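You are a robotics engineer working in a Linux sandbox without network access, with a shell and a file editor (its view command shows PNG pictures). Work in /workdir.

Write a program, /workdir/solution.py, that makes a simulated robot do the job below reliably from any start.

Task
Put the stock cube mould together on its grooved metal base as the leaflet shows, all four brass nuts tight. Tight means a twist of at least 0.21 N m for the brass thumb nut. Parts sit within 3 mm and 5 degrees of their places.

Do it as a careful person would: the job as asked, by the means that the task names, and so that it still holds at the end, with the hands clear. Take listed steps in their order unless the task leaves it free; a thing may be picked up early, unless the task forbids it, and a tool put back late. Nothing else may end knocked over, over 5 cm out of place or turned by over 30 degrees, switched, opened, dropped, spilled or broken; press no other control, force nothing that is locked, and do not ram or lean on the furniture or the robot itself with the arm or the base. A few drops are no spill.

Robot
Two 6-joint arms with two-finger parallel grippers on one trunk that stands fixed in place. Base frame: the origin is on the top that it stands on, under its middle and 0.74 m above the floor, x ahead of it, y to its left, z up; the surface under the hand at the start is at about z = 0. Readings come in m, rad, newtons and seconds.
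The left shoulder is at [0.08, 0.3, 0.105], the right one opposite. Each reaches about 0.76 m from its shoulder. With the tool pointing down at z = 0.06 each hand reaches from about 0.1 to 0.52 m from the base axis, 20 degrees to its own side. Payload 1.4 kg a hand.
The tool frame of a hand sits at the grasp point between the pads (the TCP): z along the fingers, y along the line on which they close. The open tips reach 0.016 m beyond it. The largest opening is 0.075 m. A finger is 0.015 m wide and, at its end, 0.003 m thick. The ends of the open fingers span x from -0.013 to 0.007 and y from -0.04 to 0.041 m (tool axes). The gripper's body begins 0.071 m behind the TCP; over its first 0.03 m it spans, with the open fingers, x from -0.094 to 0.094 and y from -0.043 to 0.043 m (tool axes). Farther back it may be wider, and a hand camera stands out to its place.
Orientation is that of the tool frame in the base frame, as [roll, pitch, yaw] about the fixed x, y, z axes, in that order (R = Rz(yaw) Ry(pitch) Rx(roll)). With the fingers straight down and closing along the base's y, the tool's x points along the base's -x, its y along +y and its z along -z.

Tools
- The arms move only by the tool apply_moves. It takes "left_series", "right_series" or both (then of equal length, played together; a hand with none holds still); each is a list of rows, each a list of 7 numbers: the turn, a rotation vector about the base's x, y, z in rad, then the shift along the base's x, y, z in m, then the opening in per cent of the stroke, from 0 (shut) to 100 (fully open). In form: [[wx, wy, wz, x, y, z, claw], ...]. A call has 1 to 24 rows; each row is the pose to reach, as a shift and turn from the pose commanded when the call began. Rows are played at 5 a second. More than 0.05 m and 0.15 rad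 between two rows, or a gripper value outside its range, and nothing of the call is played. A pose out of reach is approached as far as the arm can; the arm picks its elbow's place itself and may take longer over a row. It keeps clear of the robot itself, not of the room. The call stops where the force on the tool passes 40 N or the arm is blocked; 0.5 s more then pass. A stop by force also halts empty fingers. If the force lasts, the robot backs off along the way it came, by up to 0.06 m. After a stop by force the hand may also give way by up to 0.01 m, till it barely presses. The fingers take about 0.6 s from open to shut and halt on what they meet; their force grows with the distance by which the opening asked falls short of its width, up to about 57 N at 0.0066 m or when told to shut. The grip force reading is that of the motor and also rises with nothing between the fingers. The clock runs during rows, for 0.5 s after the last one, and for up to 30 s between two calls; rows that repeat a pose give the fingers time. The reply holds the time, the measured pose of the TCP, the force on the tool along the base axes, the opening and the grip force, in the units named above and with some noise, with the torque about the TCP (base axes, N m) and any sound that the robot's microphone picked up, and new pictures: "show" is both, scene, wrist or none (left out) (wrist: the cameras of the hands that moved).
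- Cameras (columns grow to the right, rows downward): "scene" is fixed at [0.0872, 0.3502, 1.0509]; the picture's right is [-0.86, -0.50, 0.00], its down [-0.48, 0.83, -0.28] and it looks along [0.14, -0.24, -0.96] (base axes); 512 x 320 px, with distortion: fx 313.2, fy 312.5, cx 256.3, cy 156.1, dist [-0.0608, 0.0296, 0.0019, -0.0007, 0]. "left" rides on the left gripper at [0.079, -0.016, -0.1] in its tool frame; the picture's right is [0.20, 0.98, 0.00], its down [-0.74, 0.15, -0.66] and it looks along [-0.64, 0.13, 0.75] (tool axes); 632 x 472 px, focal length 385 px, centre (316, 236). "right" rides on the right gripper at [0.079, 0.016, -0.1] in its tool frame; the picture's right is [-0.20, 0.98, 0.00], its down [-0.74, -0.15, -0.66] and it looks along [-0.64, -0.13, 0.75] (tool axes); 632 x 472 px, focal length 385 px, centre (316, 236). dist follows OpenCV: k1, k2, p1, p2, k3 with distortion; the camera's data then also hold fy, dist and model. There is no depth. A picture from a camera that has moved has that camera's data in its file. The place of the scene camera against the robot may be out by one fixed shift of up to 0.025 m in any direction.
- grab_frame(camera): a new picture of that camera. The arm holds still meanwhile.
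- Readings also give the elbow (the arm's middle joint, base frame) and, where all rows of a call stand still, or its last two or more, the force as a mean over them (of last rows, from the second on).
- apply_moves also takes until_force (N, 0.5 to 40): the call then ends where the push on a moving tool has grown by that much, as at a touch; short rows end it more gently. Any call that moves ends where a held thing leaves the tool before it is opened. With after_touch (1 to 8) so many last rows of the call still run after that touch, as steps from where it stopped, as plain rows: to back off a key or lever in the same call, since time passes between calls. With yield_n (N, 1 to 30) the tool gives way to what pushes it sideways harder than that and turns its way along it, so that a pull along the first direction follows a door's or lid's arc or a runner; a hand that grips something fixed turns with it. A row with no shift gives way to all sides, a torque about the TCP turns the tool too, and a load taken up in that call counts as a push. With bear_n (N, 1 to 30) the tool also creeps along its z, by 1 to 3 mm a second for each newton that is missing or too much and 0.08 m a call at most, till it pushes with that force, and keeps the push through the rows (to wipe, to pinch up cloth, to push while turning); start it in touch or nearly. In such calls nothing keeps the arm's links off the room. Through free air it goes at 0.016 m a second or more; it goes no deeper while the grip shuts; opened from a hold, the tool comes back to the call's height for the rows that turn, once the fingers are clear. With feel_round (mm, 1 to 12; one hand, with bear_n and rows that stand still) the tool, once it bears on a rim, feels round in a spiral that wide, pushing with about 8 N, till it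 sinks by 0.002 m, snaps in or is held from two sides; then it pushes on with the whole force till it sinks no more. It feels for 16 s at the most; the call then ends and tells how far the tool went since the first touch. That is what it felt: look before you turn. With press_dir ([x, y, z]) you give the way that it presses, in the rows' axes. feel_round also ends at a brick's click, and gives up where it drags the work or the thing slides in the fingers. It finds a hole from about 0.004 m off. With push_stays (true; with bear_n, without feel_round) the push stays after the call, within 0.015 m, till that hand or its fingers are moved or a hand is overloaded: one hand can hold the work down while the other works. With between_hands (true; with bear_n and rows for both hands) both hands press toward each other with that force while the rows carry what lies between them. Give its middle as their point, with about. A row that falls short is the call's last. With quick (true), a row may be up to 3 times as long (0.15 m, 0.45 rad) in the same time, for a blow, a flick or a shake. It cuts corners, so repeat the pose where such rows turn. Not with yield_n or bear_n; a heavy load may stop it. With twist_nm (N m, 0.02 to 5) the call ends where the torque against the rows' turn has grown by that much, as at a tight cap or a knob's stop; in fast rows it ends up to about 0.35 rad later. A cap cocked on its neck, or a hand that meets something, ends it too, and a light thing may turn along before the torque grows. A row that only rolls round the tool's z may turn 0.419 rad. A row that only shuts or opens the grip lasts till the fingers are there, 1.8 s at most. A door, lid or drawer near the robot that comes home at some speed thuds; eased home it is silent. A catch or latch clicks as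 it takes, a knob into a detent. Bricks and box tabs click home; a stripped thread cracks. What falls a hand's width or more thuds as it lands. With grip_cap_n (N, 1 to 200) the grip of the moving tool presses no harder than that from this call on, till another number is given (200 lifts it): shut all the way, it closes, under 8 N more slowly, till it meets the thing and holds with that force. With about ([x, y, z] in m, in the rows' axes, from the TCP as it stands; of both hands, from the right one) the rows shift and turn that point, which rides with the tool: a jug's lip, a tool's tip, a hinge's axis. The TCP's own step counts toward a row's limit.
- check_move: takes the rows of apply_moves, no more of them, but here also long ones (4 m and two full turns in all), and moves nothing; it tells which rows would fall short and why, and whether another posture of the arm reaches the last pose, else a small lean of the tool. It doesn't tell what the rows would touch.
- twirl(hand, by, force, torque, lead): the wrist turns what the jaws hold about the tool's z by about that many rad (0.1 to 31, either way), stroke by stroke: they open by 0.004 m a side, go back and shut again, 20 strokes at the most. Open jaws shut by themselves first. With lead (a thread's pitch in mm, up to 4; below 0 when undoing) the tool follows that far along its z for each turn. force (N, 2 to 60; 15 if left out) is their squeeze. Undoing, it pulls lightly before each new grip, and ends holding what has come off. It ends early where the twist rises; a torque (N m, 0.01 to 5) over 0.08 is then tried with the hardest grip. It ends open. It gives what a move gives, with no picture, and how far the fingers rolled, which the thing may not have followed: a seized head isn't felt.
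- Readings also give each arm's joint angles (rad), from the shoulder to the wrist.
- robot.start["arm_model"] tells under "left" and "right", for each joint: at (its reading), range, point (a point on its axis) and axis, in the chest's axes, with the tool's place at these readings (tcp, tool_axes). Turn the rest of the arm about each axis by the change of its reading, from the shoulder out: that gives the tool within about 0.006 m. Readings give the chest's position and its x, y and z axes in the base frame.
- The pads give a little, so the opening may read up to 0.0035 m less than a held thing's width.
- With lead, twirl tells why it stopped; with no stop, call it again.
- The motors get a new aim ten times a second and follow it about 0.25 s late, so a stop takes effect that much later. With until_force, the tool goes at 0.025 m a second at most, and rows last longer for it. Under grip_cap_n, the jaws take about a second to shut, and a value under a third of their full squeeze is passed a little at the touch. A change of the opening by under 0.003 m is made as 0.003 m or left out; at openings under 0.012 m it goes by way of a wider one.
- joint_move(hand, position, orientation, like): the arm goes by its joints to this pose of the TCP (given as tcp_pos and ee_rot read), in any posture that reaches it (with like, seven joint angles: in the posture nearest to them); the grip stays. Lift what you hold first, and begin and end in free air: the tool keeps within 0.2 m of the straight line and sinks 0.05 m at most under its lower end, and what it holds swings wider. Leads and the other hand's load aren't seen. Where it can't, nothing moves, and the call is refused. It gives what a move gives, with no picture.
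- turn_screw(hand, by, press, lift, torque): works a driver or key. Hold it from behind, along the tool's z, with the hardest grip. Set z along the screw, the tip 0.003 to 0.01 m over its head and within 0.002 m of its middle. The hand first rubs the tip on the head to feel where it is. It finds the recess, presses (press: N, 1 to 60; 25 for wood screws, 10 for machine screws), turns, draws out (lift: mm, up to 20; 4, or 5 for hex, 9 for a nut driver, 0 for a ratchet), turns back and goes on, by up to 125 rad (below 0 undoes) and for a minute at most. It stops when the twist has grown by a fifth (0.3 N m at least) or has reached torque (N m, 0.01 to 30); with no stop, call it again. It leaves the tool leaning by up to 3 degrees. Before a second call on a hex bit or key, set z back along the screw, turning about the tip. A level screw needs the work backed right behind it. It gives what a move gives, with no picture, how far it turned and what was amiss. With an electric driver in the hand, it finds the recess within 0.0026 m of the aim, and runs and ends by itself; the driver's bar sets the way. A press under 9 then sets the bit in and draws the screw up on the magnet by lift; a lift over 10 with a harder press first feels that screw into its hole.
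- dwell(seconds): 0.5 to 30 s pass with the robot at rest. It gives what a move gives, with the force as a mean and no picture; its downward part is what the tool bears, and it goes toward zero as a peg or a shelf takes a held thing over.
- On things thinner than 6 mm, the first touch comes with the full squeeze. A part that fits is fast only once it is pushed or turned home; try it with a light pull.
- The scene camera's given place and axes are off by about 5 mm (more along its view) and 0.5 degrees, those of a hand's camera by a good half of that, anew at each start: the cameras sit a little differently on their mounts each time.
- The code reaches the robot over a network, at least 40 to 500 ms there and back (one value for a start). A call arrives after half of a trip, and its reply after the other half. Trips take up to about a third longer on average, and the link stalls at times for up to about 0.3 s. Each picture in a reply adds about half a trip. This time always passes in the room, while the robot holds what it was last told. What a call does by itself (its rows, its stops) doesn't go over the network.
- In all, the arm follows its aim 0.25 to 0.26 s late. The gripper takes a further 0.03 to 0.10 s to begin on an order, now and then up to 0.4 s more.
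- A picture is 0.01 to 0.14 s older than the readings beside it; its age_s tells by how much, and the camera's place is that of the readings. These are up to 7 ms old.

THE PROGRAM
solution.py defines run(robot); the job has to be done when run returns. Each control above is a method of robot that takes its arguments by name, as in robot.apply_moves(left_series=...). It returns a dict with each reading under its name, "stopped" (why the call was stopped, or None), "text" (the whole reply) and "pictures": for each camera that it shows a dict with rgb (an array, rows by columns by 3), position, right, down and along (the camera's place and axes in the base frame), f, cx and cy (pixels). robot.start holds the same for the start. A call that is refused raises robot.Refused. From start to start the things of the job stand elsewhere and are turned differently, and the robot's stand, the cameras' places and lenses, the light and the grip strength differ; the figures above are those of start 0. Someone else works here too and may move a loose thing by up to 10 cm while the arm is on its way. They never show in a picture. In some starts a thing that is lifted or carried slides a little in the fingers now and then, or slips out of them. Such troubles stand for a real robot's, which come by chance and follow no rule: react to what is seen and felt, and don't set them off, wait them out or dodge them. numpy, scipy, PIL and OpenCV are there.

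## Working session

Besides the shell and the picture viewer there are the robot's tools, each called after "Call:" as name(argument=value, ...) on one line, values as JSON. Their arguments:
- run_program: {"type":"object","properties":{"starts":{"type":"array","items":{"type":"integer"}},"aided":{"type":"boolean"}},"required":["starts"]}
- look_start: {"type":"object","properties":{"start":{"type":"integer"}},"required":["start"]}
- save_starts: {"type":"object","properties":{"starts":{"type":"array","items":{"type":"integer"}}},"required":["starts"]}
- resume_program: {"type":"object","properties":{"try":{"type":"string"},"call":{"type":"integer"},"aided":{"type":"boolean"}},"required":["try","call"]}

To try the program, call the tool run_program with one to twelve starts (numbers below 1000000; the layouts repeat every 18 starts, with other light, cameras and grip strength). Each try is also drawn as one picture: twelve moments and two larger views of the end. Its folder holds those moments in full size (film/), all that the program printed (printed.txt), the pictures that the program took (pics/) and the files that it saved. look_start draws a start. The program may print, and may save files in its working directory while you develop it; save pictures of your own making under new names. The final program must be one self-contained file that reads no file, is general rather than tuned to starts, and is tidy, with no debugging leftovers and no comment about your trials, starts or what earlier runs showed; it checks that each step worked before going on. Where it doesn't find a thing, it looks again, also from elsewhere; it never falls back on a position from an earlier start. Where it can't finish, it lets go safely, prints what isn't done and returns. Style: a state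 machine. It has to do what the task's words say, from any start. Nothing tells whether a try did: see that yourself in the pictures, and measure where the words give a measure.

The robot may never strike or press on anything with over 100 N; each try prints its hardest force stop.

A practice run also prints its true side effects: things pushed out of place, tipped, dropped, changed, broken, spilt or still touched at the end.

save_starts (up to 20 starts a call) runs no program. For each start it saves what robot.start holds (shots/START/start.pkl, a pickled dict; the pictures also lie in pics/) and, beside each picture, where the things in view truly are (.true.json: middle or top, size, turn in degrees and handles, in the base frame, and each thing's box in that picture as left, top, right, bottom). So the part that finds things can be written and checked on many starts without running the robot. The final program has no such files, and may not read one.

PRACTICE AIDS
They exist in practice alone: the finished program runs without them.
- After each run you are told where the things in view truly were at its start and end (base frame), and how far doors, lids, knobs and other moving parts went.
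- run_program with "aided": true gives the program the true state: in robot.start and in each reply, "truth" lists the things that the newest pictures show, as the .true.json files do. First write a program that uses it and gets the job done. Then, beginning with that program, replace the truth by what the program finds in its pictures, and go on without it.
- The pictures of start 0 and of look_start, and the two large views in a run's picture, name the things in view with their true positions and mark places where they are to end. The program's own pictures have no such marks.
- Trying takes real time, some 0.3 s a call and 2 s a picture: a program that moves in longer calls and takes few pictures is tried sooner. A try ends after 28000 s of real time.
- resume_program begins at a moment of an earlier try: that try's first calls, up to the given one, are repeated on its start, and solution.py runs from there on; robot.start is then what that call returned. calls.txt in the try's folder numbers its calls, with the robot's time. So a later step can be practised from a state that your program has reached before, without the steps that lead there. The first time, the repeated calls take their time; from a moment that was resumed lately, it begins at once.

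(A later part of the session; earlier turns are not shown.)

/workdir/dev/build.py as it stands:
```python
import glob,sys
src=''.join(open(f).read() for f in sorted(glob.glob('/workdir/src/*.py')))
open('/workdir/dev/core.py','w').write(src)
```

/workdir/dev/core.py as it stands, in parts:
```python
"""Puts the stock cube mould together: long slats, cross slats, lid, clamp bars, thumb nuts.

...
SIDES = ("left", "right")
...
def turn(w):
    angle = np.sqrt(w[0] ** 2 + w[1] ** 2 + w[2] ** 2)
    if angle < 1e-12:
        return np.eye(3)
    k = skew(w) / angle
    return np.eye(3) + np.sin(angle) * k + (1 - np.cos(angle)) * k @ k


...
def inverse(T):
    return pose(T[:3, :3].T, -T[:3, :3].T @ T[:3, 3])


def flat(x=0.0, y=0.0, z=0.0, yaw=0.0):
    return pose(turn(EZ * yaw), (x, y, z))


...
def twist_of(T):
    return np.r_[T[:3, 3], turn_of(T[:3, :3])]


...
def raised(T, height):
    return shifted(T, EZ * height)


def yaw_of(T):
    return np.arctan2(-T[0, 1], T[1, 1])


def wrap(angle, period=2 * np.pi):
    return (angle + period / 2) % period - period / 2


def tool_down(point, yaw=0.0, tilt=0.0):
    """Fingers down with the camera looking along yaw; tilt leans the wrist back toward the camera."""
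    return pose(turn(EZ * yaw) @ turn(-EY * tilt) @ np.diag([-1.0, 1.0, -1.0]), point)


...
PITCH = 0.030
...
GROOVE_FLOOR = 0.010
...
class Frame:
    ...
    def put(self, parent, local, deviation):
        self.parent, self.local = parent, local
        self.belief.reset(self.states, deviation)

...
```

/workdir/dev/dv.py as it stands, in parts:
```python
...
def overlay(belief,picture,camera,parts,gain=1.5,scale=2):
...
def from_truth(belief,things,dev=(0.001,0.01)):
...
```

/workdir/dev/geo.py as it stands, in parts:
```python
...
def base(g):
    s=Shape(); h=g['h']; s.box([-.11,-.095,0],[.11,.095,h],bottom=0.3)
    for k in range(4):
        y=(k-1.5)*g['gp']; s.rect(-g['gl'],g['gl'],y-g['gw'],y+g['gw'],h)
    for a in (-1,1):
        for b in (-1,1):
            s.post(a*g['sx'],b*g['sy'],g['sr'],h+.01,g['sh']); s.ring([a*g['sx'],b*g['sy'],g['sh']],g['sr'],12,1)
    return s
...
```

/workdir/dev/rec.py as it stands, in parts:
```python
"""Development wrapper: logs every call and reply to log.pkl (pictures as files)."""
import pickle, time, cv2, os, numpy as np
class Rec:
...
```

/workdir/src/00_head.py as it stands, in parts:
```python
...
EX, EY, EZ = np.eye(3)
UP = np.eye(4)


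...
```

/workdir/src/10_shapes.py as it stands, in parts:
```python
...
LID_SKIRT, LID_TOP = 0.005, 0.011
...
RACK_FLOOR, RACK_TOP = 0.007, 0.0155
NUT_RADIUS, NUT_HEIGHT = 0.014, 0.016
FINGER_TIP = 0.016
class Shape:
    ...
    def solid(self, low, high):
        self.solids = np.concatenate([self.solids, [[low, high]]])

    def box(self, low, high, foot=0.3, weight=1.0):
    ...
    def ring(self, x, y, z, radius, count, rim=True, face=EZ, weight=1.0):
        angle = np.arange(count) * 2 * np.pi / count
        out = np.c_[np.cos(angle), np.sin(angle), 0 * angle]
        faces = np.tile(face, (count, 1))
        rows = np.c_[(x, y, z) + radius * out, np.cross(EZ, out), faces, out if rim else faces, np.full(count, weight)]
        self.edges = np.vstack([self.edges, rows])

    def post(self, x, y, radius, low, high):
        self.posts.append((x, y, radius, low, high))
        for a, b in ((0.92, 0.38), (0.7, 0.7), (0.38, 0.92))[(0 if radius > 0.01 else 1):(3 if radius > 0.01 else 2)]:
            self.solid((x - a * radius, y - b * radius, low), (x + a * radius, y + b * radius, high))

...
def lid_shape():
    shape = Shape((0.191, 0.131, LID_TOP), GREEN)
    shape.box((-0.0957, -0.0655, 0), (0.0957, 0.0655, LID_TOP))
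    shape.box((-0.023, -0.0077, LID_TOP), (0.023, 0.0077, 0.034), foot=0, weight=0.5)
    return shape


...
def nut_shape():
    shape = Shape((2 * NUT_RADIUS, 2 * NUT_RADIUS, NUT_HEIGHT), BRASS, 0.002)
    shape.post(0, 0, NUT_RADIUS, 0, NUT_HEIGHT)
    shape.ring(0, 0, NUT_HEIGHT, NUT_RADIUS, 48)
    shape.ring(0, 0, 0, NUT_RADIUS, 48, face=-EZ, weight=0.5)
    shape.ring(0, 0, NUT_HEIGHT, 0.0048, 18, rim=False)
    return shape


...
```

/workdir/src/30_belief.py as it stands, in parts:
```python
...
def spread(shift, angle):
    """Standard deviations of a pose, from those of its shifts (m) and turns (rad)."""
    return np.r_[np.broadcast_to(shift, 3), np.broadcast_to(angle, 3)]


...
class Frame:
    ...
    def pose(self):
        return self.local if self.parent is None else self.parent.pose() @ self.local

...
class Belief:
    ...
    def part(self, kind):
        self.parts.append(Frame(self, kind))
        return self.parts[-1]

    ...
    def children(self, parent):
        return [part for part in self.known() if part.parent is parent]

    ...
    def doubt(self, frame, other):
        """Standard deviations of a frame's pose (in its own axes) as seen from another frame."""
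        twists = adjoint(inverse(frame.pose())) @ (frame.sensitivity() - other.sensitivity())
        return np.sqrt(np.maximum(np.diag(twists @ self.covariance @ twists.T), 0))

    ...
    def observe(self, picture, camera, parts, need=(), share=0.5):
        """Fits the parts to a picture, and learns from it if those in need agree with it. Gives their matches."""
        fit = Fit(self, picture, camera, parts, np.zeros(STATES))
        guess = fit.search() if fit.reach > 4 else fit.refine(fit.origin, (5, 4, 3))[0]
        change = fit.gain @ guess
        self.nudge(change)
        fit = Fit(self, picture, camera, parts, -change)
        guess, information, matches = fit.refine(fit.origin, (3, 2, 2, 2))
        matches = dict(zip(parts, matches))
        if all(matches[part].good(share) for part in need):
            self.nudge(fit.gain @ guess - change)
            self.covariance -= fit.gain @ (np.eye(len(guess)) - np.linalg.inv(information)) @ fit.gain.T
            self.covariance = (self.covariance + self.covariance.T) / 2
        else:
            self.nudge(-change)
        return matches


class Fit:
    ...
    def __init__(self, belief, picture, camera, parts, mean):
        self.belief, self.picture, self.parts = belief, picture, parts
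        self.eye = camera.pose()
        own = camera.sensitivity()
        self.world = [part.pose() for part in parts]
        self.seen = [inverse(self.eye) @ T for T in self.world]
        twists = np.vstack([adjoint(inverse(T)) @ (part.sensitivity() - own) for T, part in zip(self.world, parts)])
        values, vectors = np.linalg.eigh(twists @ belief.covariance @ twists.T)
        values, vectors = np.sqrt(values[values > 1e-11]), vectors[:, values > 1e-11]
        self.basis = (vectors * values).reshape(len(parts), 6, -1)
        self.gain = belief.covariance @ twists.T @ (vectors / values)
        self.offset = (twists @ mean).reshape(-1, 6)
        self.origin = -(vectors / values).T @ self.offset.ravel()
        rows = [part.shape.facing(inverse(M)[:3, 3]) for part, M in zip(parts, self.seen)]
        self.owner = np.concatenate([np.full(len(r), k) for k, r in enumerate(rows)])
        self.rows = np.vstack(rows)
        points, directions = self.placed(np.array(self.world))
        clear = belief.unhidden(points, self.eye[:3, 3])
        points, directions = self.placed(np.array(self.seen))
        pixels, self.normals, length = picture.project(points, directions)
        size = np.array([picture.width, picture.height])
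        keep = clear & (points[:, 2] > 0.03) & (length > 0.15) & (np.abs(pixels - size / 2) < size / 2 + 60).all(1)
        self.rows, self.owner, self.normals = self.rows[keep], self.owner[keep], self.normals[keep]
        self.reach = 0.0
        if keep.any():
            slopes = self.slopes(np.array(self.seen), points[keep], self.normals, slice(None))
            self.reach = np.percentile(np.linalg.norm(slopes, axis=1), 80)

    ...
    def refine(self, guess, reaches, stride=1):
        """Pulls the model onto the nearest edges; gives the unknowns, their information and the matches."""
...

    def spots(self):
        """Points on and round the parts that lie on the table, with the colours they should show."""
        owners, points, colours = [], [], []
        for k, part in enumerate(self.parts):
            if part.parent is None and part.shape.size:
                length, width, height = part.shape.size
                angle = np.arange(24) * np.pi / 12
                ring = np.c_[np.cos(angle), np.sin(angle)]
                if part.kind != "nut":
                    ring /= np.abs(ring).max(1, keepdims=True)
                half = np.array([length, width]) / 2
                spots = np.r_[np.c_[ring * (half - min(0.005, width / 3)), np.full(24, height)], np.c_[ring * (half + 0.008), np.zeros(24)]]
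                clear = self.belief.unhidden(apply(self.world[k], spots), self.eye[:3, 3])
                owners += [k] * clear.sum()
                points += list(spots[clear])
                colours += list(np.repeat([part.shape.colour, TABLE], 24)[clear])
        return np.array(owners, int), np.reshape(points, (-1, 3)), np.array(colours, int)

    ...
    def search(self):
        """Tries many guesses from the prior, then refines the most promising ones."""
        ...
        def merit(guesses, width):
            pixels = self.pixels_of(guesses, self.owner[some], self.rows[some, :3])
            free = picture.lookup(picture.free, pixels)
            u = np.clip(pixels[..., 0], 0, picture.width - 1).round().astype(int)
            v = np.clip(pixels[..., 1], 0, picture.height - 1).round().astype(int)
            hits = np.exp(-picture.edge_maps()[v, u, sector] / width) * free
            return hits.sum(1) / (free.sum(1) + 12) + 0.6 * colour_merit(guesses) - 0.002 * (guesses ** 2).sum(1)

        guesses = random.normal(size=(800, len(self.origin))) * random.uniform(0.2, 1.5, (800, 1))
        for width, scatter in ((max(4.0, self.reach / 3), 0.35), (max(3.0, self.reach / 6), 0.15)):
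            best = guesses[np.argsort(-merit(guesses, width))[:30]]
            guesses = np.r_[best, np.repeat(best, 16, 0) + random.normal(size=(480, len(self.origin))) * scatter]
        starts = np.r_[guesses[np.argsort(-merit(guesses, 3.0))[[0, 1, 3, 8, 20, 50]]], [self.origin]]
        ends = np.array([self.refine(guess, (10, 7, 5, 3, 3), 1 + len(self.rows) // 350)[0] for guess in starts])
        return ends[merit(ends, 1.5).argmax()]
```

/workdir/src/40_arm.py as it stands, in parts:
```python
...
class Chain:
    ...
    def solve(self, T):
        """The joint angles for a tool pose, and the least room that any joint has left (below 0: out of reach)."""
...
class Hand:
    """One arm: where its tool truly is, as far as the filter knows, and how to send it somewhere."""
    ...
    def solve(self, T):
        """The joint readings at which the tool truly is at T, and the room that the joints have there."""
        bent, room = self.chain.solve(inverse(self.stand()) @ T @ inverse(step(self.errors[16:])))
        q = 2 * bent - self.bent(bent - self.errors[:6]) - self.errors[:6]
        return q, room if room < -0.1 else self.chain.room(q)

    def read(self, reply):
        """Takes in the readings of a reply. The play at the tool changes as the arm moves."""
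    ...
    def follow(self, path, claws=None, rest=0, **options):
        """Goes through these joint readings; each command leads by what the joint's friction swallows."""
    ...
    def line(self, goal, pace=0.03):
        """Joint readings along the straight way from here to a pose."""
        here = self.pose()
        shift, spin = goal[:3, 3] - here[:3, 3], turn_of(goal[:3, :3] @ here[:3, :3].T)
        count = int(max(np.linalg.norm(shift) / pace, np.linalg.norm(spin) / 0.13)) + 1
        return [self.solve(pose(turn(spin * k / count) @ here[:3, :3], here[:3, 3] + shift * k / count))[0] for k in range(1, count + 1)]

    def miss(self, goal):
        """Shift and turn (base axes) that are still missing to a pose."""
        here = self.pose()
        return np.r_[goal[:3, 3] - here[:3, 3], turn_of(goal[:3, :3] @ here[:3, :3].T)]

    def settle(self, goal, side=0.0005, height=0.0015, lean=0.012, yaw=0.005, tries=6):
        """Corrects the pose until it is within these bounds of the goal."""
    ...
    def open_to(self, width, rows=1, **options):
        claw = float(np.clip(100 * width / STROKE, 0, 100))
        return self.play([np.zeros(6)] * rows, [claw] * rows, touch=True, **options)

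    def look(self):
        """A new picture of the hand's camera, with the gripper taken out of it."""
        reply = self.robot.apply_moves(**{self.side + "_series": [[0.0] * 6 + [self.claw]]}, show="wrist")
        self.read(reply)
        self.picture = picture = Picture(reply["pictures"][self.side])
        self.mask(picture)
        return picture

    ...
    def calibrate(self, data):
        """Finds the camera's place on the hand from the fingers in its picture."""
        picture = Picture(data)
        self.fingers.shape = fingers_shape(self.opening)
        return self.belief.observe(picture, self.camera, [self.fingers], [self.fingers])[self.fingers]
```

View /workdir/dev/a.png

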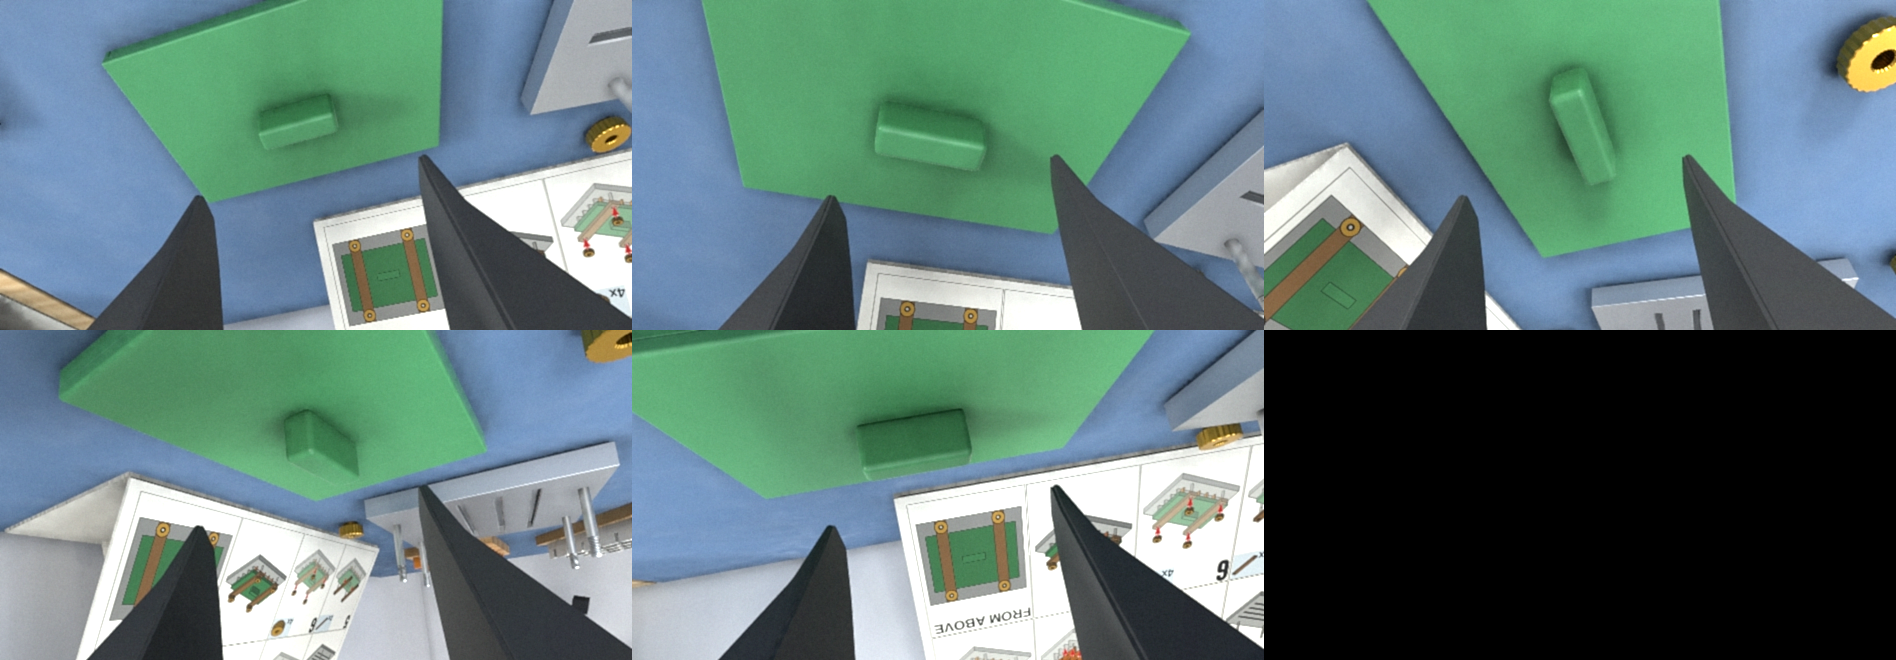

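```bash
cd /workdir && python3 - <<'E'
import re
p='src/10_shapes.py'; s=open(p).read()
s=s.replace("shape.box((-0.023, -0.0077, LID_TOP), (0.023, 0.0077, 0.034), foot=0, weight=0.5)","shape.box((-0.0228, -0.0067, LID_TOP), (0.0228, 0.0067, 0.0338), weight=0.7)")
s=s.replace("""    shape.post(0, 0, NUT_RADIUS, 0, NUT_HEIGHT)
    shape.ring(0, 0, NUT_HEIGHT, NUT_RADIUS, 48)
    shape.ring(0, 0, 0, NUT_RADIUS, 48, face=-EZ, weight=0.5)
    shape.ring(0, 0, NUT_HEIGHT, 0.0048, 18, rim=False)
""","""    shape.post(0, 0, NUT_RADIUS, NUT_COLLAR, NUT_HEIGHT)
    shape.solid((-0.007, -0.007, 0), (0.007, 0.007, NUT_COLLAR + 0.001))
    shape.ring(0, 0, NUT_HEIGHT, NUT_RADIUS, 48)
    shape.ring(0, 0, NUT_COLLAR, NUT_RADIUS, 48, face=-EZ, weight=0.5)
    shape.ring(0, 0, NUT_HEIGHT, 0.0043, 18, rim=False)
""")
s=s.replace("NUT_RADIUS, NUT_HEIGHT = 0.014, 0.016","NUT_RADIUS, NUT_COLLAR, NUT_HEIGHT = 0.0134, 0.006, 0.016")
open(p,'w').write(s)
p='src/00_head.py'; s=open(p).read(); s=s.replace("UP = np.eye(4)\n",""); open(p,'w').write(s)
p='src/30_belief.py'; s=open(p).read()
s=s.replace("guess = fit.search() if fit.reach > 4 else fit.refine(fit.origin, (5, 4, 3))[0]","guess = fit.search() if fit.reach > 3 else fit.best_of(fit.around(fit.origin, 3, 1.5), (5, 3, 2))")
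s=s.replace("""        ends = np.array([self.refine(guess, (10, 7, 5, 3, 3), 1 + len(self.rows) // 350)[0] for guess in starts])
        return ends[merit(ends, 1.5).argmax()]
""","""        ends = np.array([self.refine(guess, (10, 7, 5, 3, 3), self.stride)[0] for guess in starts])
        ends = ends[np.argsort(-merit(ends, 1.5))]
        return self.best_of(np.r_[ends[:2], self.around(ends[0], 6, min(1.0, 3 / self.reach))], (5, 3, 2, 2))
""")
s=s.replace("""    def spots(self):""","""    def around(self, guess, count, scatter):
        return np.r_[[guess], guess + scatter * self.belief.random.normal(size=(count, len(guess)))]

    def best_of(self, starts, reaches):
        \"\"\"Refines each start; gives the end that lies best on the picture's edges.\"\"\"
        ends = []
        for start in starts:
            guess, _, matches = self.refine(start, reaches, self.stride)
            share = sum(m.points * m.edges for m in matches) / (sum(m.points for m in matches) + 8)
            ends.append((share - 0.002 * guess @ guess, guess))
        return max(ends, key=lambda end: end[0])[1]

    def spots(self):""")
s=s.replace("        self.reach = 0.0\n","        self.reach, self.stride = 0.0, 1 + len(self.rows) // 350\n")
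open(p,'w').write(s)
E
python3 dev/build.py && OMP_NUM_THREADS=1 python3 dev/t9.py | cut -c1-170
```

```text
left [0.26 0.25 0.07] [ 0.   -0.24  0.  ] [ 43.98   0.01 166.3 ] [ 0. -0.  0. -0.  0. -0.] [ 0.  0.  0. -0. -0.  0.]
87.79999999999997 0.8661387786404783 [-1.39 -5.01  1.99  1.2  -0.39  0.98]
right [0.26 0.25 0.07] [-0.   -0.24  0.  ] [ 43.95  -0.   166.38] [-0.  0.  0.  0. -0. -0.] [ 0.  0. -0. -0.  0.  0.]
87.79999999999997 0.9446981213485489 [ 2.52  1.18  4.73 -0.57  1.21  1.2 ]
2 base [(609, np.float64(0.73))] [ -0.21  -1.06  -2.76  -4.43  -8.24 -40.87] 0.26 0.0
4 base [(539, np.float64(0.72))] [ 1.77 -1.46 -0.01  0.77 -4.65  3.44] 0.23 0.0
6 base [(491, np.float64(0.74))] [ 0.45  0.4   0.16  3.62 -1.56 -4.45] 0.23 0.0
8 base [(566, np.float64(0.79))] [ 0.68  0.73  0.46 -1.2  -2.71 -2.15] 0.02 0.0
10 base [(491, np.float64(0.82))] [-0.42 -0.26  0.56  1.39  1.38 -1.31] 0.02 0.0
12 base [(393, np.float64(0.81))] [-0.19 -0.05 -0.34 -1.52 -0.86  1.23] 0.02 0.0
14 base [(557, np.float64(0.78))] [-0.69 -0.09  1.11  2.76 -0.84 -1.13] 0.23 0.0
16 base [(606, np.float64(0.82))] [-2.43  0.2  -1.    0.36  2.26 -1.41] 0.03 0.0
18 base [(577, np.float64(0.76))] [ 0.4  -0.18  0.66  2.04 -2.69 -1.19] 0.03 0.0
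20 base [(480, np.float64(0.83))] [ 0.91  0.91  0.27 -1.75  1.69  2.12] 0.03 0.0
22 base [(405, np.float64(0.8))] [-0.38 -0.44 -0.15  0.76 -1.94 -2.31] 0.02 0.0
24 base [(441, np.float64(0.81))] [-0.52 -0.32  0.02  1.6  -1.86  2.67] 0.02 0.0
29 long rack [(171, np.float64(0.92)), (198, np.float64(0.8)), (196, np.float64(0.71)), (161, np.float64(0.72)), (183, np.float64(0.75))] [ 1.15  2.04 -0.48 -3.79 -2.15 -
31 long rack [(131, np.float64(0.79)), (169, np.float64(0.86)), (169, np.float64(0.76)), (143, np.float64(0.71)), (151, np.float64(0.82))] [-0.06 -0.49  0.29 -1.33 -1.22 
33 long rack [(161, np.float64(0.84)), (225, np.float64(0.72)), (226, np.float64(0.77)), (224, np.float64(0.76)), (184, np.float64(0.75))] [-0.06 -1.38  0.3  -0.48  2.91 
35 long rack [(106, np.float64(0.82)), (152, np.float64(0.79)), (221, np.float64(0.79)), (217, np.float64(0.78)), (156, np.float64(0.81))] [-0.52  0.49  0.45 -2.69  2.34 
37 long rack [(106, np.float64(0.88)), (153, np.float64(0.73)), (132, np.float64(0.79)), (201, np.float64(0.8)), (211, np.float64(0.79))] [-0.16  0.17 -0.14 -1.9   0.27 -
39 long rack [(44, np.float64(0.69)), (213, np.float64(0.78)), (223, np.float64(0.8)), (218, np.float64(0.8)), (176, np.float64(0.74))] [ 0.13  0.57  0.51 -3.03  0.11  3.
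41 cross rack [(173, np.float64(0.83)), (97, np.float64(0.91)), (124, np.float64(0.9)), (110, np.float64(0.78)), (133, np.float64(0.84)), (133, np.float64(0.89)), (111, n
43 cross rack [(132, np.float64(0.82)), (92, np.float64(0.89)), (83, np.float64(0.93)), (95, np.float64(0.68)), (113, np.float64(0.9)), (122, np.float64(0.93)), (114, np.
45 cross rack [(136, np.float64(0.84)), (52, np.float64(0.85)), (101, np.float64(0.91)), (111, np.float64(0.92)), (126, np.float64(0.9)), (123, np.float64(0.9)), (102, np
47 cross rack [(99, np.float64(0.89)), (0, np.float64(0.0)), (126, np.float64(0.93)), (126, np.float64(0.9)), (119, np.float64(0.88)), (97, np.float64(0.89)), (116, np.fl
49 cross rack [(92, np.float64(0.73)), (77, np.float64(0.87)), (133, np.float64(0.85)), (131, np.float64(0.8)), (126, np.float64(0.77)), (113, np.float64(0.84)), (92, np.
51 cross rack [(109, np.float64(0.8)), (126, np.float64(0.89)), (121, np.float64(0.92)), (108, np.float64(0.71)), (130, np.float64(0.9)), (130, np.float64(0.93)), (115, n
53 lid [(174, np.float64(0.93))] [ -1.93 -10.04   3.03  30.38  64.87 -43.31] 0.23 0.0
55 lid [(139, np.float64(0.9))] [-1.78 -0.15 -1.29 -6.04  1.55  3.48] 0.21 0.0
57 lid [(129, np.float64(0.69))] [ 0.37 -0.22  0.72 -1.91  0.23 -1.81] 0.01 0.0
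59 lid [(180, np.float64(0.81))] [-0.49  1.58  1.22 10.32 -0.87 -4.01] 0.22 0.0
61 lid [(125, np.float64(0.87))] [-0.77  0.78 -0.52  1.6  -5.11  2.79] 0.2 0.0
63 bar [(112, np.float64(0.93))] [-13.69   2.54   0.19   1.05  -1.14  -7.69] 0.18 0.0
65 bar [(188, np.float64(0.9))] [ 0.04 -3.22  2.15  0.58 -4.33 -4.55] 0.22 0.0
67 bar [(146, np.float64(0.89))] [ 0.32 -0.35  0.2  -1.02  2.23  3.28] 0.22 0.0
69 nut [(84, np.float64(0.85))] [-13.48  -5.14   1.01   0.02  -0.42   1.94] 0.19 0.0
71 nut [(84, np.float64(0.79))] [-0.63 -0.24  0.01 -0.07 -0.01 -0.27] 0.01 0.0
73 nut [(84, np.float64(0.74))] [ 0.4   1.52 -0.63 -0.27 -0.7   0.81] 0.19 0.0
[ -1.51   4.3   14.41  -3.6  -12.87 -34.45   0.91  -0.01   0.75   6.78 -11.83   0.1   10.68  13.35  22.06  22.62   0.17  -0.49  -0.15   0.15   0.2   -0.8 ]
[  1.94   0.55  -5.09 -69.43  -5.78  43.05  -3.79  -0.57   0.97 -10.6   -3.36   1.31  -1.31   2.96  10.55   3.79  -0.    -0.01   0.     0.     0.    -0.  ]
```

```bash
cd /workdir && cat > dev/exp.py <<'E'
"""Experiment helpers (development only)."""
from dv import *
import os
from rec import Rec
np.set_printoptions(precision=1,suppress=True,linewidth=200)
def mm(v): return np.asarray(v)*1000
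class X:
    def __init__(s,robot,resume=None):
        s.robot=Rec(robot); s.b=Belief(); os.makedirs('ov',exist_ok=True)
        s.H={k:Hand(s.robot,s.b,k) for k in SIDES}
        for k,h in s.H.items():
            m=h.calibrate(robot.start['pictures'][k]); print('cal',k,round(m.edges,2))
        s.T=from_truth(s.b,robot.start['truth'] if isinstance(robot.start['truth'],list) else robot.start['truth']['things'],(0.003,0.02))
        s.base=s.T['base'][0]
    def fam(s,p):
        return [p]+[q for c in s.b.children(p) for q in s.fam(c)]
    def sight(s,h,*roots,need=None,tag=''):
        pic=h.look(); parts=[p for r in roots for p in s.fam(r)]
        m=s.b.observe(pic,h.camera,parts,roots if need is None else need,0.35)
        n=s.robot._n-1
        cv2.imwrite(f'ov/{n:04d}.jpg',overlay(s.b,pic,h.camera,parts,scale=1.5)[:580])
        print(f'  [{n}] {tag} look',' '.join(f'{p.kind[0]}{int(x.points)}:{x.edges:.2f}' for p,x in m.items()),'F',h.force,'op',round(h.opening*1000,1))
        return m
    def travel(s,h,goal,z=0.125):
        here=h.pose(); path=[]
        def up(T):
            U=raised(T,max(0,z-T[2,3]))
            for lean in np.arange(0,0.8,0.05):
                out=U[:3,3]-h.chain.foot; out[2]=0; out/=np.linalg.norm(out)
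                V=pose(turn(-np.cross(EZ,out)*lean)@U[:3,:3],U[:3,3])
                if h.solve(V)[1]>0.02: return V
        A,B=up(here),up(goal)
        path=h.line(A); qa,qb=path[-1],h.solve(B)[0]
        n=int(np.abs(qb-qa).max()/0.1)+1
        path+=[qa+(qb-qa)*k/n for k in range(1,n+1)]
        qg=h.solve(goal)[0]
        path+=[qb+(qg-qb)*k/2 for k in (1,2)]
        r=h.follow(path); print(f'  [{s.robot._n-1}] travel',r,mm(h.miss(goal)),'room',round(h.solve(goal)[1],2))
    def go(s,h,goal,pace=0.02,**kw):
        r=h.follow(h.line(goal,pace),**kw); print(f'  [{s.robot._n-1}] go',r,mm(h.miss(goal)),'F',h.force); return r
    def aim(s,h,goal,roots,tag,rounds=3,**kw):
        for k in range(rounds):
            s.sight(h,*roots,tag=tag); n=s.robot._n; m0=h.miss(goal())
            ok=h.settle(goal(),**kw); print(f'     miss',mm(m0),'->',mm(h.miss(goal())),ok,s.robot._n-n,'calls')
            if s.robot._n==n: break
    def choose(s,h,P,Q,point,z=0.06,yaws=(0,np.pi)):
        best=None
        for yaw in yaws:
            for tilt in np.arange(0,0.65,0.1):
                G=tool_down(point,yaw,tilt)
                room=min(h.solve(raised(T@G,d))[1] for T in (P,Q) for d in (0,z))
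                if room>0.08 and (best is None or tilt<best[0]): best=(tilt,yaw,G)
        print('grip',best[:2]); return best[2]
    def attach(s,h,part,dev):
        L=inverse(h.pose())@part.pose(); part.put(h,L,dev); h.held=part
    def truth(s,h,name):
        t=h.reply.get('truth'); t=t if isinstance(t,list) else (t or {}).get('things',[])
        for u in t:
            if u['name']==name: print('     truth',u['centre'],u['yaw'],u['tilt'],u['foot_top_z'])
E
cat > solution.py <<'E'
import sys; sys.path.insert(0,'/workdir/dev')
from exp import *
def run(robot):
    x=X(robot); h=x.H['left']; base=x.base
    rack=x.T['long rack'][0]
    for k,slat in enumerate(x.T['long slat']):
        print('SLAT',k)
        seat=flat(0,(k-1.5)*PITCH,GROOVE_FLOOR)
        if abs(wrap(yaw_of(slat.pose())-yaw_of(base.pose())))>np.pi/2: seat=seat@flat(yaw=np.pi)
        G=x.choose(h,slat.pose(),base.pose()@seat,(0,0,0.036))
        h.claw=25.0
        x.travel(h,raised(slat.pose()@G,0.06)); x.sight(h,rack)
        x.go(h,raised(slat.pose()@G,0.026))
        x.aim(h,lambda:raised(slat.pose()@G,0.026),[rack],'pre',side=0.001)
        x.go(h,slat.pose()@G)
        x.aim(h,lambda:slat.pose()@G,[rack],'at',side=0.001,rounds=2)
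        h.open_to(0,2); print('  shut',h.opening,h.grip_force,h.force)
        x.sight(h,rack,tag='shut')
        x.attach(h,slat,spread((0.0006,0.001,0.0007),(0.03,0.015,0.02))); print('  held',mm(twist_of(slat.local@G)))
        x.go(h,raised(h.pose(),0.05)); x.sight(h,slat,tag='held'); print('  held',mm(twist_of(slat.local@G)),mm(x.b.doubt(slat,h)))
        goal=lambda d:raised(base.pose()@seat,d)@inverse(slat.local)
        x.travel(h,goal(0.06)); x.sight(h,base,slat)
        x.go(h,goal(0.02)); x.aim(h,lambda:goal(0.02),[base,slat],'hover',side=0.001,rounds=2)
        x.go(h,goal(0.011)); x.aim(h,lambda:goal(0.011),[base,slat],'near',side=0.0004,height=0.001,yaw=0.003,lean=0.008)
        print('  doubt',mm(x.b.doubt(slat,base)))
        for d in (0.005,-0.002,-0.005):
            x.go(h,goal(d),0.004); x.sight(h,base,slat); print('     rel',mm(twist_of(inverse(base.pose()@seat)@slat.pose())))
        h.open_to(0.018,2)
        slat.put(base,inverse(base.pose())@slat.pose(),spread((0.001,0.001,0.002),(0.04,0.02,0.01))); h.held=None
        x.go(h,raised(h.pose(),0.04)); x.sight(h,base,tag='done'); print('     rel',mm(twist_of(inverse(base.pose()@seat)@slat.pose())))
        x.truth(h,'long slat')
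E
```

```text
(no output)
```

Call:
run_program(starts=[0], aided=true)

```text
start 0: the program ran to its end; ended at 204 s after 185 calls; force stops 0; side effects: cm long3 is still touched; picture: runs/006_start0/film.png
truly, at the start (base frame, m): mould base middle [0.371, 0.114, 0.039], turned -95.0 degrees; long slat middle [0.19, 0.41, 0.025], turned -126.0 degrees; long slat middle [0.214, 0.392, 0.025], turned -126.0 degrees; long slat middle [0.238, 0.375, 0.025], turned -126.0 degrees; long slat middle [0.263, 0.357, 0.025], turned -126.0 degrees; cross slat middle [0.451, 0.484, 0.021], turned 2.0 degrees; cross slat middle [0.452, 0.452, 0.021], turned 2.0 degrees; cross slat middle [0.454, 0.421, 0.021], turned 2.0 degrees; cross slat middle [0.455, 0.389, 0.021], turned 2.0 degrees; cross slat middle [0.456, 0.357, 0.021], turned 2.0 degrees; cross slat middle [0.457, 0.325, 0.021], turned 2.0 degrees; mould lid middle [0.409, -0.16, 0.018], turned -89.0 degrees; clamp bar middle [0.272, -0.346, 0.006], turned -10.0 degrees; clamp bar middle [0.157, -0.202, 0.006], turned -84.0 degrees; brass thumb nut middle [0.508, 0.071, 0.008], turned -82.0 degrees; brass thumb nut middle [0.281, -0.148, 0.008], turned -86.0 degrees
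truly, at the end (base frame, m): mould base middle [0.371, 0.114, 0.039], turned -95.0 degrees; long slat middle [0.326, 0.114, 0.034], turned -95.0 degrees; long slat middle [0.353, 0.111, 0.034], turned -95.0 degrees; long slat middle [0.386, 0.112, 0.03], turned -95.0 degrees; long slat middle [0.414, 0.111, 0.03], turned -95.0 degrees; cross slat middle [0.451, 0.484, 0.021], turned 2.0 degrees; cross slat middle [0.452, 0.452, 0.021], turned 2.0 degrees; cross slat middle [0.454, 0.421, 0.021], turned 2.0 degrees; cross slat middle [0.455, 0.389, 0.021], turned 2.0 degrees; cross slat middle [0.456, 0.357, 0.021], turned 2.0 degrees; cross slat middle [0.457, 0.325, 0.021], turned 2.0 degrees; mould lid middle [0.409, -0.16, 0.018], turned -89.0 degrees; clamp bar middle [0.272, -0.346, 0.006], turned -10.0 degrees; clamp bar middle [0.157, -0.202, 0.006], turned -84.0 degrees; brass thumb nut middle [0.508, 0.071, 0.008], turned -82.0 degrees; brass thumb nut middle [0.281, -0.148, 0.008], turned -86.0 degrees
[-0.   0.1  0.7  0.8 -1.5  0.4] -> [-0.   0.1  0.7  0.8 -1.5  0.4] True 0 calls
  shut 0.0043 56.9 [1.  1.1 1.9]
  [152] shut look l126:0.75 l53:0.70 F [ 0.7 -0.1  2.1] op 4.3
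  held [ 0.1 -0.1 -0.8  3.6  0.5  1.1]
  [153] go None [ 1.   1.4  3.7  1.8 -1.5  0.6] F [ 0.5  0.3 -1.3]
  [154] held look l74:0.85 F [ 0.   0.  -1.3] op 4.3
  held [ 0.  -0.1 -0.7  3.7  1.3  4.4] [ 0.5  0.3  0.6  6.3 10.1  6.1]
  [155] travel None [-0.5  0.8 -7.9  6.3  7.4  0.6] room 0.14
  [156]  look b290:0.80 l189:0.28 l166:0.30 l116:0.79 l74:0.65 F [ 0.7 -0.5  0.4] op 4.3
  [157] go None [ 0.6 -0.1 -0.4  5.9  8.3 -3.9] F [0.1 0.3 1.2]
  [158] hover look b222:0.76 l171:0.20 l150:0.19 l101:0.78 l74:0.88 F [-0.2  0.4  0.6] op 4.3
     miss [ 0.9 -0.  -0.6  5.2  6.3 -3.8] -> [ 0.9 -0.  -0.6  5.2  6.3 -3.8] True 0 calls
  [159] go None [ -0.7  -2.    0.7 -16.   -3.7   6.9] F [0.2 0.8 0.2]
  [160] near look b205:0.76 l161:0.18 l146:0.17 l99:0.80 l74:0.80 F [-1.   0.4  0.5] op 4.3
     miss [ -0.7  -1.9   0.6 -15.7  -2.6   5.3] -> [-0.4 -0.5 -0.4 -1.3  5.8  7.6] False 6 calls
  [167] near look b210:0.72 l163:0.20 l151:0.19 l100:0.77 l74:0.72 F [ 2.3 -0.9  0.4] op 4.3
     miss [-0.  -0.1  0.2 -1.5  5.4  6.9] -> [-0.3  0.  -0.3  6.3  1.   0.9] True 2 calls
  [170] near look b211:0.69 l162:0.20 l150:0.19 l100:0.65 l74:0.88 F [ 0.7 -0.3 -0.6] op 4.3
     miss [ 0.5  0.2 -0.   5.3  1.9  6.1] -> [-1.3 -0.7 -0.8 -0.  -0.  -6. ] False 6 calls
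  doubt [0.8 0.6 0.8 4.1 9.2 3.7]
  [177] go None [-2.4  2.5 -3.1  6.3  7.7  8.1] F [0.8 0.  4.5]
  [178]  look b198:0.70 l161:0.22 l151:0.18 l107:0.67 l74:0.89 F [ 2.1 -0.6  4.1] op 4.3
     rel [ 2.3  3.2  8.5  7.7 -4.5 -7.4]
  [179] go None [ -2.7   2.2 -10.1   6.7  23.1   0.5] F [ 2.5 -1.   7.2]
  [180]  look b197:0.73 l158:0.18 l149:0.16 l107:0.80 l74:0.88 F [ 1.6 -0.1  8.8] op 4.3
     rel [ 2.   3.6  8.4 23.3 -5.2 -1.3]
  [181] go None [ -2.7   1.3 -12.7   7.3  24.8  -0.7] F [ 0.6  0.9 13.8]
  [182]  look b196:0.68 l158:0.18 l149:0.15 l107:0.73 l74:0.87 F [ 1.  -0.4 13.2] op 4.3
     rel [ 1.5  3.6  8.2 25.7 -5.  -0. ]
  [184] go None [  4.4  -2.3  20.6 -14.3 -35.6  -3.1] F [-3.1  1.8 -1.9]
  [185] done look b200:0.77 l143:0.20 l121:0.17 l87:0.82 l74:0.26 F [-1.8  1.  -0.5] op 18.2
     rel [ -0.8  -5.  -10.4 -54.7   3.4   3.3]
     truth [0.326, 0.114, 0.034] -95.0 3 [0.012, 0.056]
     truth [0.353, 0.111, 0.034] -95.0 8 [0.012, 0.056]
     truth [0.386, 0.112, 0.03] -95.0 0 [0.012, 0.048]
     truth [0.414, 0.111, 0.03] -95.0 7 [0.012, 0.048]
```

```bash
cd /workdir && head -90 runs/006_start0/printed.txt | cut -c1-150
```

```text
cal left 0.87
cal right 0.94
SLAT 0
grip (np.float64(0.0), 3.141592653589793)
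  [1] travel None [ 0.8 -1.   0.7  2.4 -8.6 -0.1] room 0.28
  [2]  look l125:0.88 l147:0.80 l125:0.78 l162:0.83 l153:0.81 F [0.4 1.2 0.6] op 18.5
  [3] go None [-0.1  0.3 -0.9  4.1  3.5  4.2] F [-0.7 -1.6  0. ]
  [4] pre look l83:0.91 l137:0.84 l111:0.79 l159:0.84 l151:0.86 F [-0.3 -1.   1.1] op 18.5
     miss [-0.5  0.5 -0.9  7.6  3.9  1.3] -> [-0.5  0.5 -0.9  7.6  3.9  1.3] True 0 calls
  [5] go None [-0.8  0.3 -1.2 -3.4  3.7  3.2] F [ 0.6 -0.5  1.4]
  [6] at look l73:0.87 l136:0.82 l92:0.79 l147:0.86 l141:0.82 F [-0.4 -0.2  1.2] op 18.5
     miss [-0.1  0.  -1.4 -0.6  4.6 -0.6] -> [-0.1  0.  -1.4 -0.6  4.6 -0.6] True 0 calls
  shut 0.004 57.5 [-0.4  0.1  0.7]
  [8] shut look l65:0.87 l56:0.82 l117:0.77 l161:0.86 l141:0.81 F [0.1 0.9 0.1] op 4.0
  held [-0.   0.1  1.4 -4.6  0.6  1.9]
  [9] go None [-0.6  0.5  3.7  6.  -9.9 -0.5] F [ 0.1  0.2 -2. ]
  [10] held look l78:0.84 F [ 0.   0.2 -1.7] op 4.0
  held [-0.1  0.   1.5  7.6  1.3  0.9] [ 0.5  0.3  0.6  6.6 10.1  6.1]
  [11] travel None [-0.5 -1.1 -4.3  1.2  6.6  2. ] room 0.08
  [12]  look b320:0.82 l78:0.82 F [0.3 0.7 0.8] op 4.0
  [13] go None [-0.9 -1.1 -1.4 -1.4  5.1 -0.7] F [-0.8  0.1  0.7]
  [14] hover look b283:0.82 l78:0.79 F [0.1 1.  0.1] op 4.0
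     miss [-1.3 -1.3 -1.2 -4.7  6.4 -1. ] -> [-0.7 -0.7  0.2 -3.  -0.8 -1.1] True 1 calls
  [16] hover look b280:0.82 l78:0.84 F [0.6 0.6 1.5] op 4.0
     miss [-0.9 -0.7  0.1 -3.8 -1.6 -1.4] -> [-0.9 -0.7  0.1 -3.8 -1.6 -1.4] True 0 calls
  [17] go None [ 0.5 -1.   0.1  0.5 -0.  -1.3] F [-0.4  0.4  1.1]
  [18] near look b267:0.80 l78:0.87 F [0.1 0.6 0.5] op 4.0
     miss [ 0.4 -1.   0.1 -0.8  0.1 -1. ] -> [0.7 0.8 0.7 0.6 1.7 3. ] False 6 calls
  [25] near look b268:0.79 l78:0.87 F [ 0.8 -0.9 -0.7] op 4.0
     miss [0.5 1.5 1.1 1.6 2.1 4.4] -> [ 0.   0.1 -0.2  3.8 -2.3 -1.6] True 4 calls
  [30] near look b268:0.61 l78:0.86 F [ 0.1 -0.8 -0.5] op 4.0
     miss [ 1.2  0.4 -0.2  6.6 -4.4  1.1] -> [ 0.2  0.  -0.1  2.8 -1.1  0.9] True 2 calls
  doubt [0.6 0.4 0.7 3.7 9.2 3.1]
  [33] go None [-1.3  0.1 -3.7  3.3  8.9  0.9] F [0.1 0.9 2.4]
  [34]  look b260:0.69 l78:0.86 F [0.5 0.1 0.3] op 4.0
     rel [ 0.6  1.6  9.   7.4 -4.1 -2.7]
  [35] go None [-0.8  2.  -9.5 12.5  3.7 -0.5] F [0.3 0.6 8. ]
  [36]  look b254:0.80 l78:0.82 F [0.5 1.4 7.3] op 4.0
     rel [  3.5   1.    7.8   4.8 -15.3   1.5]
  [37] go None [-0.3  3.4 -9.1 24.6  3.2 -5.7] F [-0.9  0.7 15.3]
  [38]  look b256:0.82 l56:0.54 F [ 0.   0.7 13.9] op 4.0
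     rel [  4.5   0.7   4.7   4.9 -24.8   5.9]
  [40] go None [  1.8  -2.3  22.1 -24.3 -26.9   0.8] F [ 0.3 -0.4 -1.7]
  [41] done look b243:0.80 l118:0.48 F [-0.1  0.2 -2.3] op 18.0
     rel [ -1.7  -2.  -10.    3.1  -1.5   1.4]
     truth [0.326, 0.114, 0.034] -95.0 3 [0.012, 0.056]
     truth [0.214, 0.392, 0.025] -126.0 0 [0.007, 0.043]
     truth [0.238, 0.375, 0.025] -126.0 0 [0.007, 0.043]
     truth [0.263, 0.357, 0.025] -126.0 0 [0.007, 0.043]
SLAT 1
grip (np.float64(0.0), 3.141592653589793)
  [42] travel None [  2.1  -2.7  -1.4 -12.6 -10.9   2.4] room 0.29
  [43]  look l123:0.86 l91:0.72 l147:0.76 l146:0.82 F [0.2 0.  1.5] op 18.0
  [44] go None [-1.1  1.8 -2.6  2.8 16.4 -1.2] F [-0.8  0.5  1. ]
  [45] pre look l116:0.85 l136:0.77 l114:0.75 l159:0.84 F [-1.3 -0.3  1.3] op 18.0
     miss [-0.7  1.  -3.   1.6 15.4 -2.6] -> [ 0.5  0.1  0.2  2.8 -4.7 -1.6] True 3 calls
  [49] pre look l112:0.34 l116:0.37 l115:0.27 l160:0.39 F [-0.4 -0.4  1.2] op 18.0
     miss [ 0.5  0.2  0.2  2.8 -4.7 -1.6] -> [ 0.5  0.2  0.2  2.8 -4.7 -1.6] True 0 calls
  [50] go None [ 0.  -0.3 -0.4  1.7 -1.5 -1.4] F [ 1.  -0.9  1.4]
  [51] at look l109:0.60 l140:0.81 l90:0.81 l141:0.88 F [ 0.3 -0.3  1.6] op 18.0
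     miss [-1.2  0.7 -0.7  2.9  0.4  0.9] -> [ -0.7   0.3   0.6  -0.8 -10.6   1.8] True 1 calls
  [53] at look l106:0.68 l137:0.87 l91:0.85 l144:0.85 F [-1.1 -0.4  1.4] op 18.0
     miss [-0.2 -0.1  0.5 -0.3 -9.8  2. ] -> [-0.2 -0.1  0.5 -0.3 -9.8  2. ] True 0 calls
  shut 0.004 56.6 [-0.1  0.3  1.2]
  [55] shut look l111:0.70 l54:0.88 l113:0.80 l161:0.86 F [-0.3  0.1  1.7] op 4.0
  held [ 0.1 -0.  -0.6  6.6 -5.9 -1.3]
  [56] go None [-0.2 -0.2  3.9  2.3 -4.1 -2.8] F [ 1.6  0.5 -1.3]
  [57] held look l75:0.84 F [ 0.7 -0.2 -0.9] op 4.0
  held [ 0.  -0.2 -0.5  2.3 -6.1  1.7] [ 0.5  0.3  0.6  6.5 10.1  6.2]
  [58] travel None [ 0.7 -0.9 -6.3  5.6  3.8 -5.3] room 0.1
  [59]  look b357:0.80 l120:0.21 l75:0.70 F [-1.1 -0.3  0.7] op 4.0
  [60] go None [-0.3 -0.2 -0.4  2.4  2.8 -5.1] F [0.3 0.5 1.4]
  [61] hover look b294:0.77 l107:0.27 l75:0.84 F [0.  1.6 2.5] op 4.0
     miss [ 0.  -0.5 -0.3  0.6  2.5 -6.4] -> [ 0.7 -0.3 -0.   0.7  2.5  0.6] True 1 calls
  [63] hover look b296:0.75 l106:0.26 l75:0.85 F [-0.3  0.6  0.8] op 4.0
     miss [ 0.6 -0.1  0.1 -0.7  1.9  0. ] -> [ 0.6 -0.1  0.1 -0.7  1.9  0. ] True 0 calls
  [64] go None [ 0.1 -0.3  0.7 -3.5 -5.3  1.1] F [-2.1  0.9  0.4]
  [65] near look b280:0.76 l105:0.24 l75:0.89 F [ 0.  -0.5  0.6] op 4.0
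     miss [ 0.2 -0.   0.6 -3.9 -8.   1.3] -> [ 0.5  0.7  0.9 -0.   0.8  3.5] False 6 calls
  [72] near look b278:0.76 l107:0.25 l75:0.86 F [ 1.9 -0.2  0.7] op 4.0
     miss [ 0.1  0.3  1.5 -1.4  0.7  3.5] -> [ 0.2 -0.5 -0.2  1.3  1.5  1.6] False 6 calls
  [79] near look b282:0.69 l104:0.31 l75:0.89 F [ 0.  -0.5 -1.7] op 4.0
     miss [ 0.8 -0.1  0.1  2.2 -1.   3.2] -> [-0.1 -0.1 -0.6  2.4  1.4 -2. ] True 5 calls
  doubt [0.7 0.5 0.7 3.5 9.1 3.3]
  [85] go None [-2.1  1.4 -5.1  7.8 11.3 -0.1] F [ 0.5 -0.3  0.6]
  [86]  look b269:0.68 l111:0.26 l75:0.89 F [0.  0.3 0.4] op 4.0
     rel [ 1.3  2.6 10.5  9.6 -6.6 -0.7]
  [87] go None [-0.6  3.  -8.4 26.2  2.7 -6.6] F [1.2 0.1 4.6]
  [88]  look b262:0.74 l110:0.24 l68:0.86 F [ 1.1 -0.7  4.3] op 4.0
     rel [  4.8   0.8   6.6   3.7 -27.2   7.4]
```

View /workdir/runs/006_start0/film.png

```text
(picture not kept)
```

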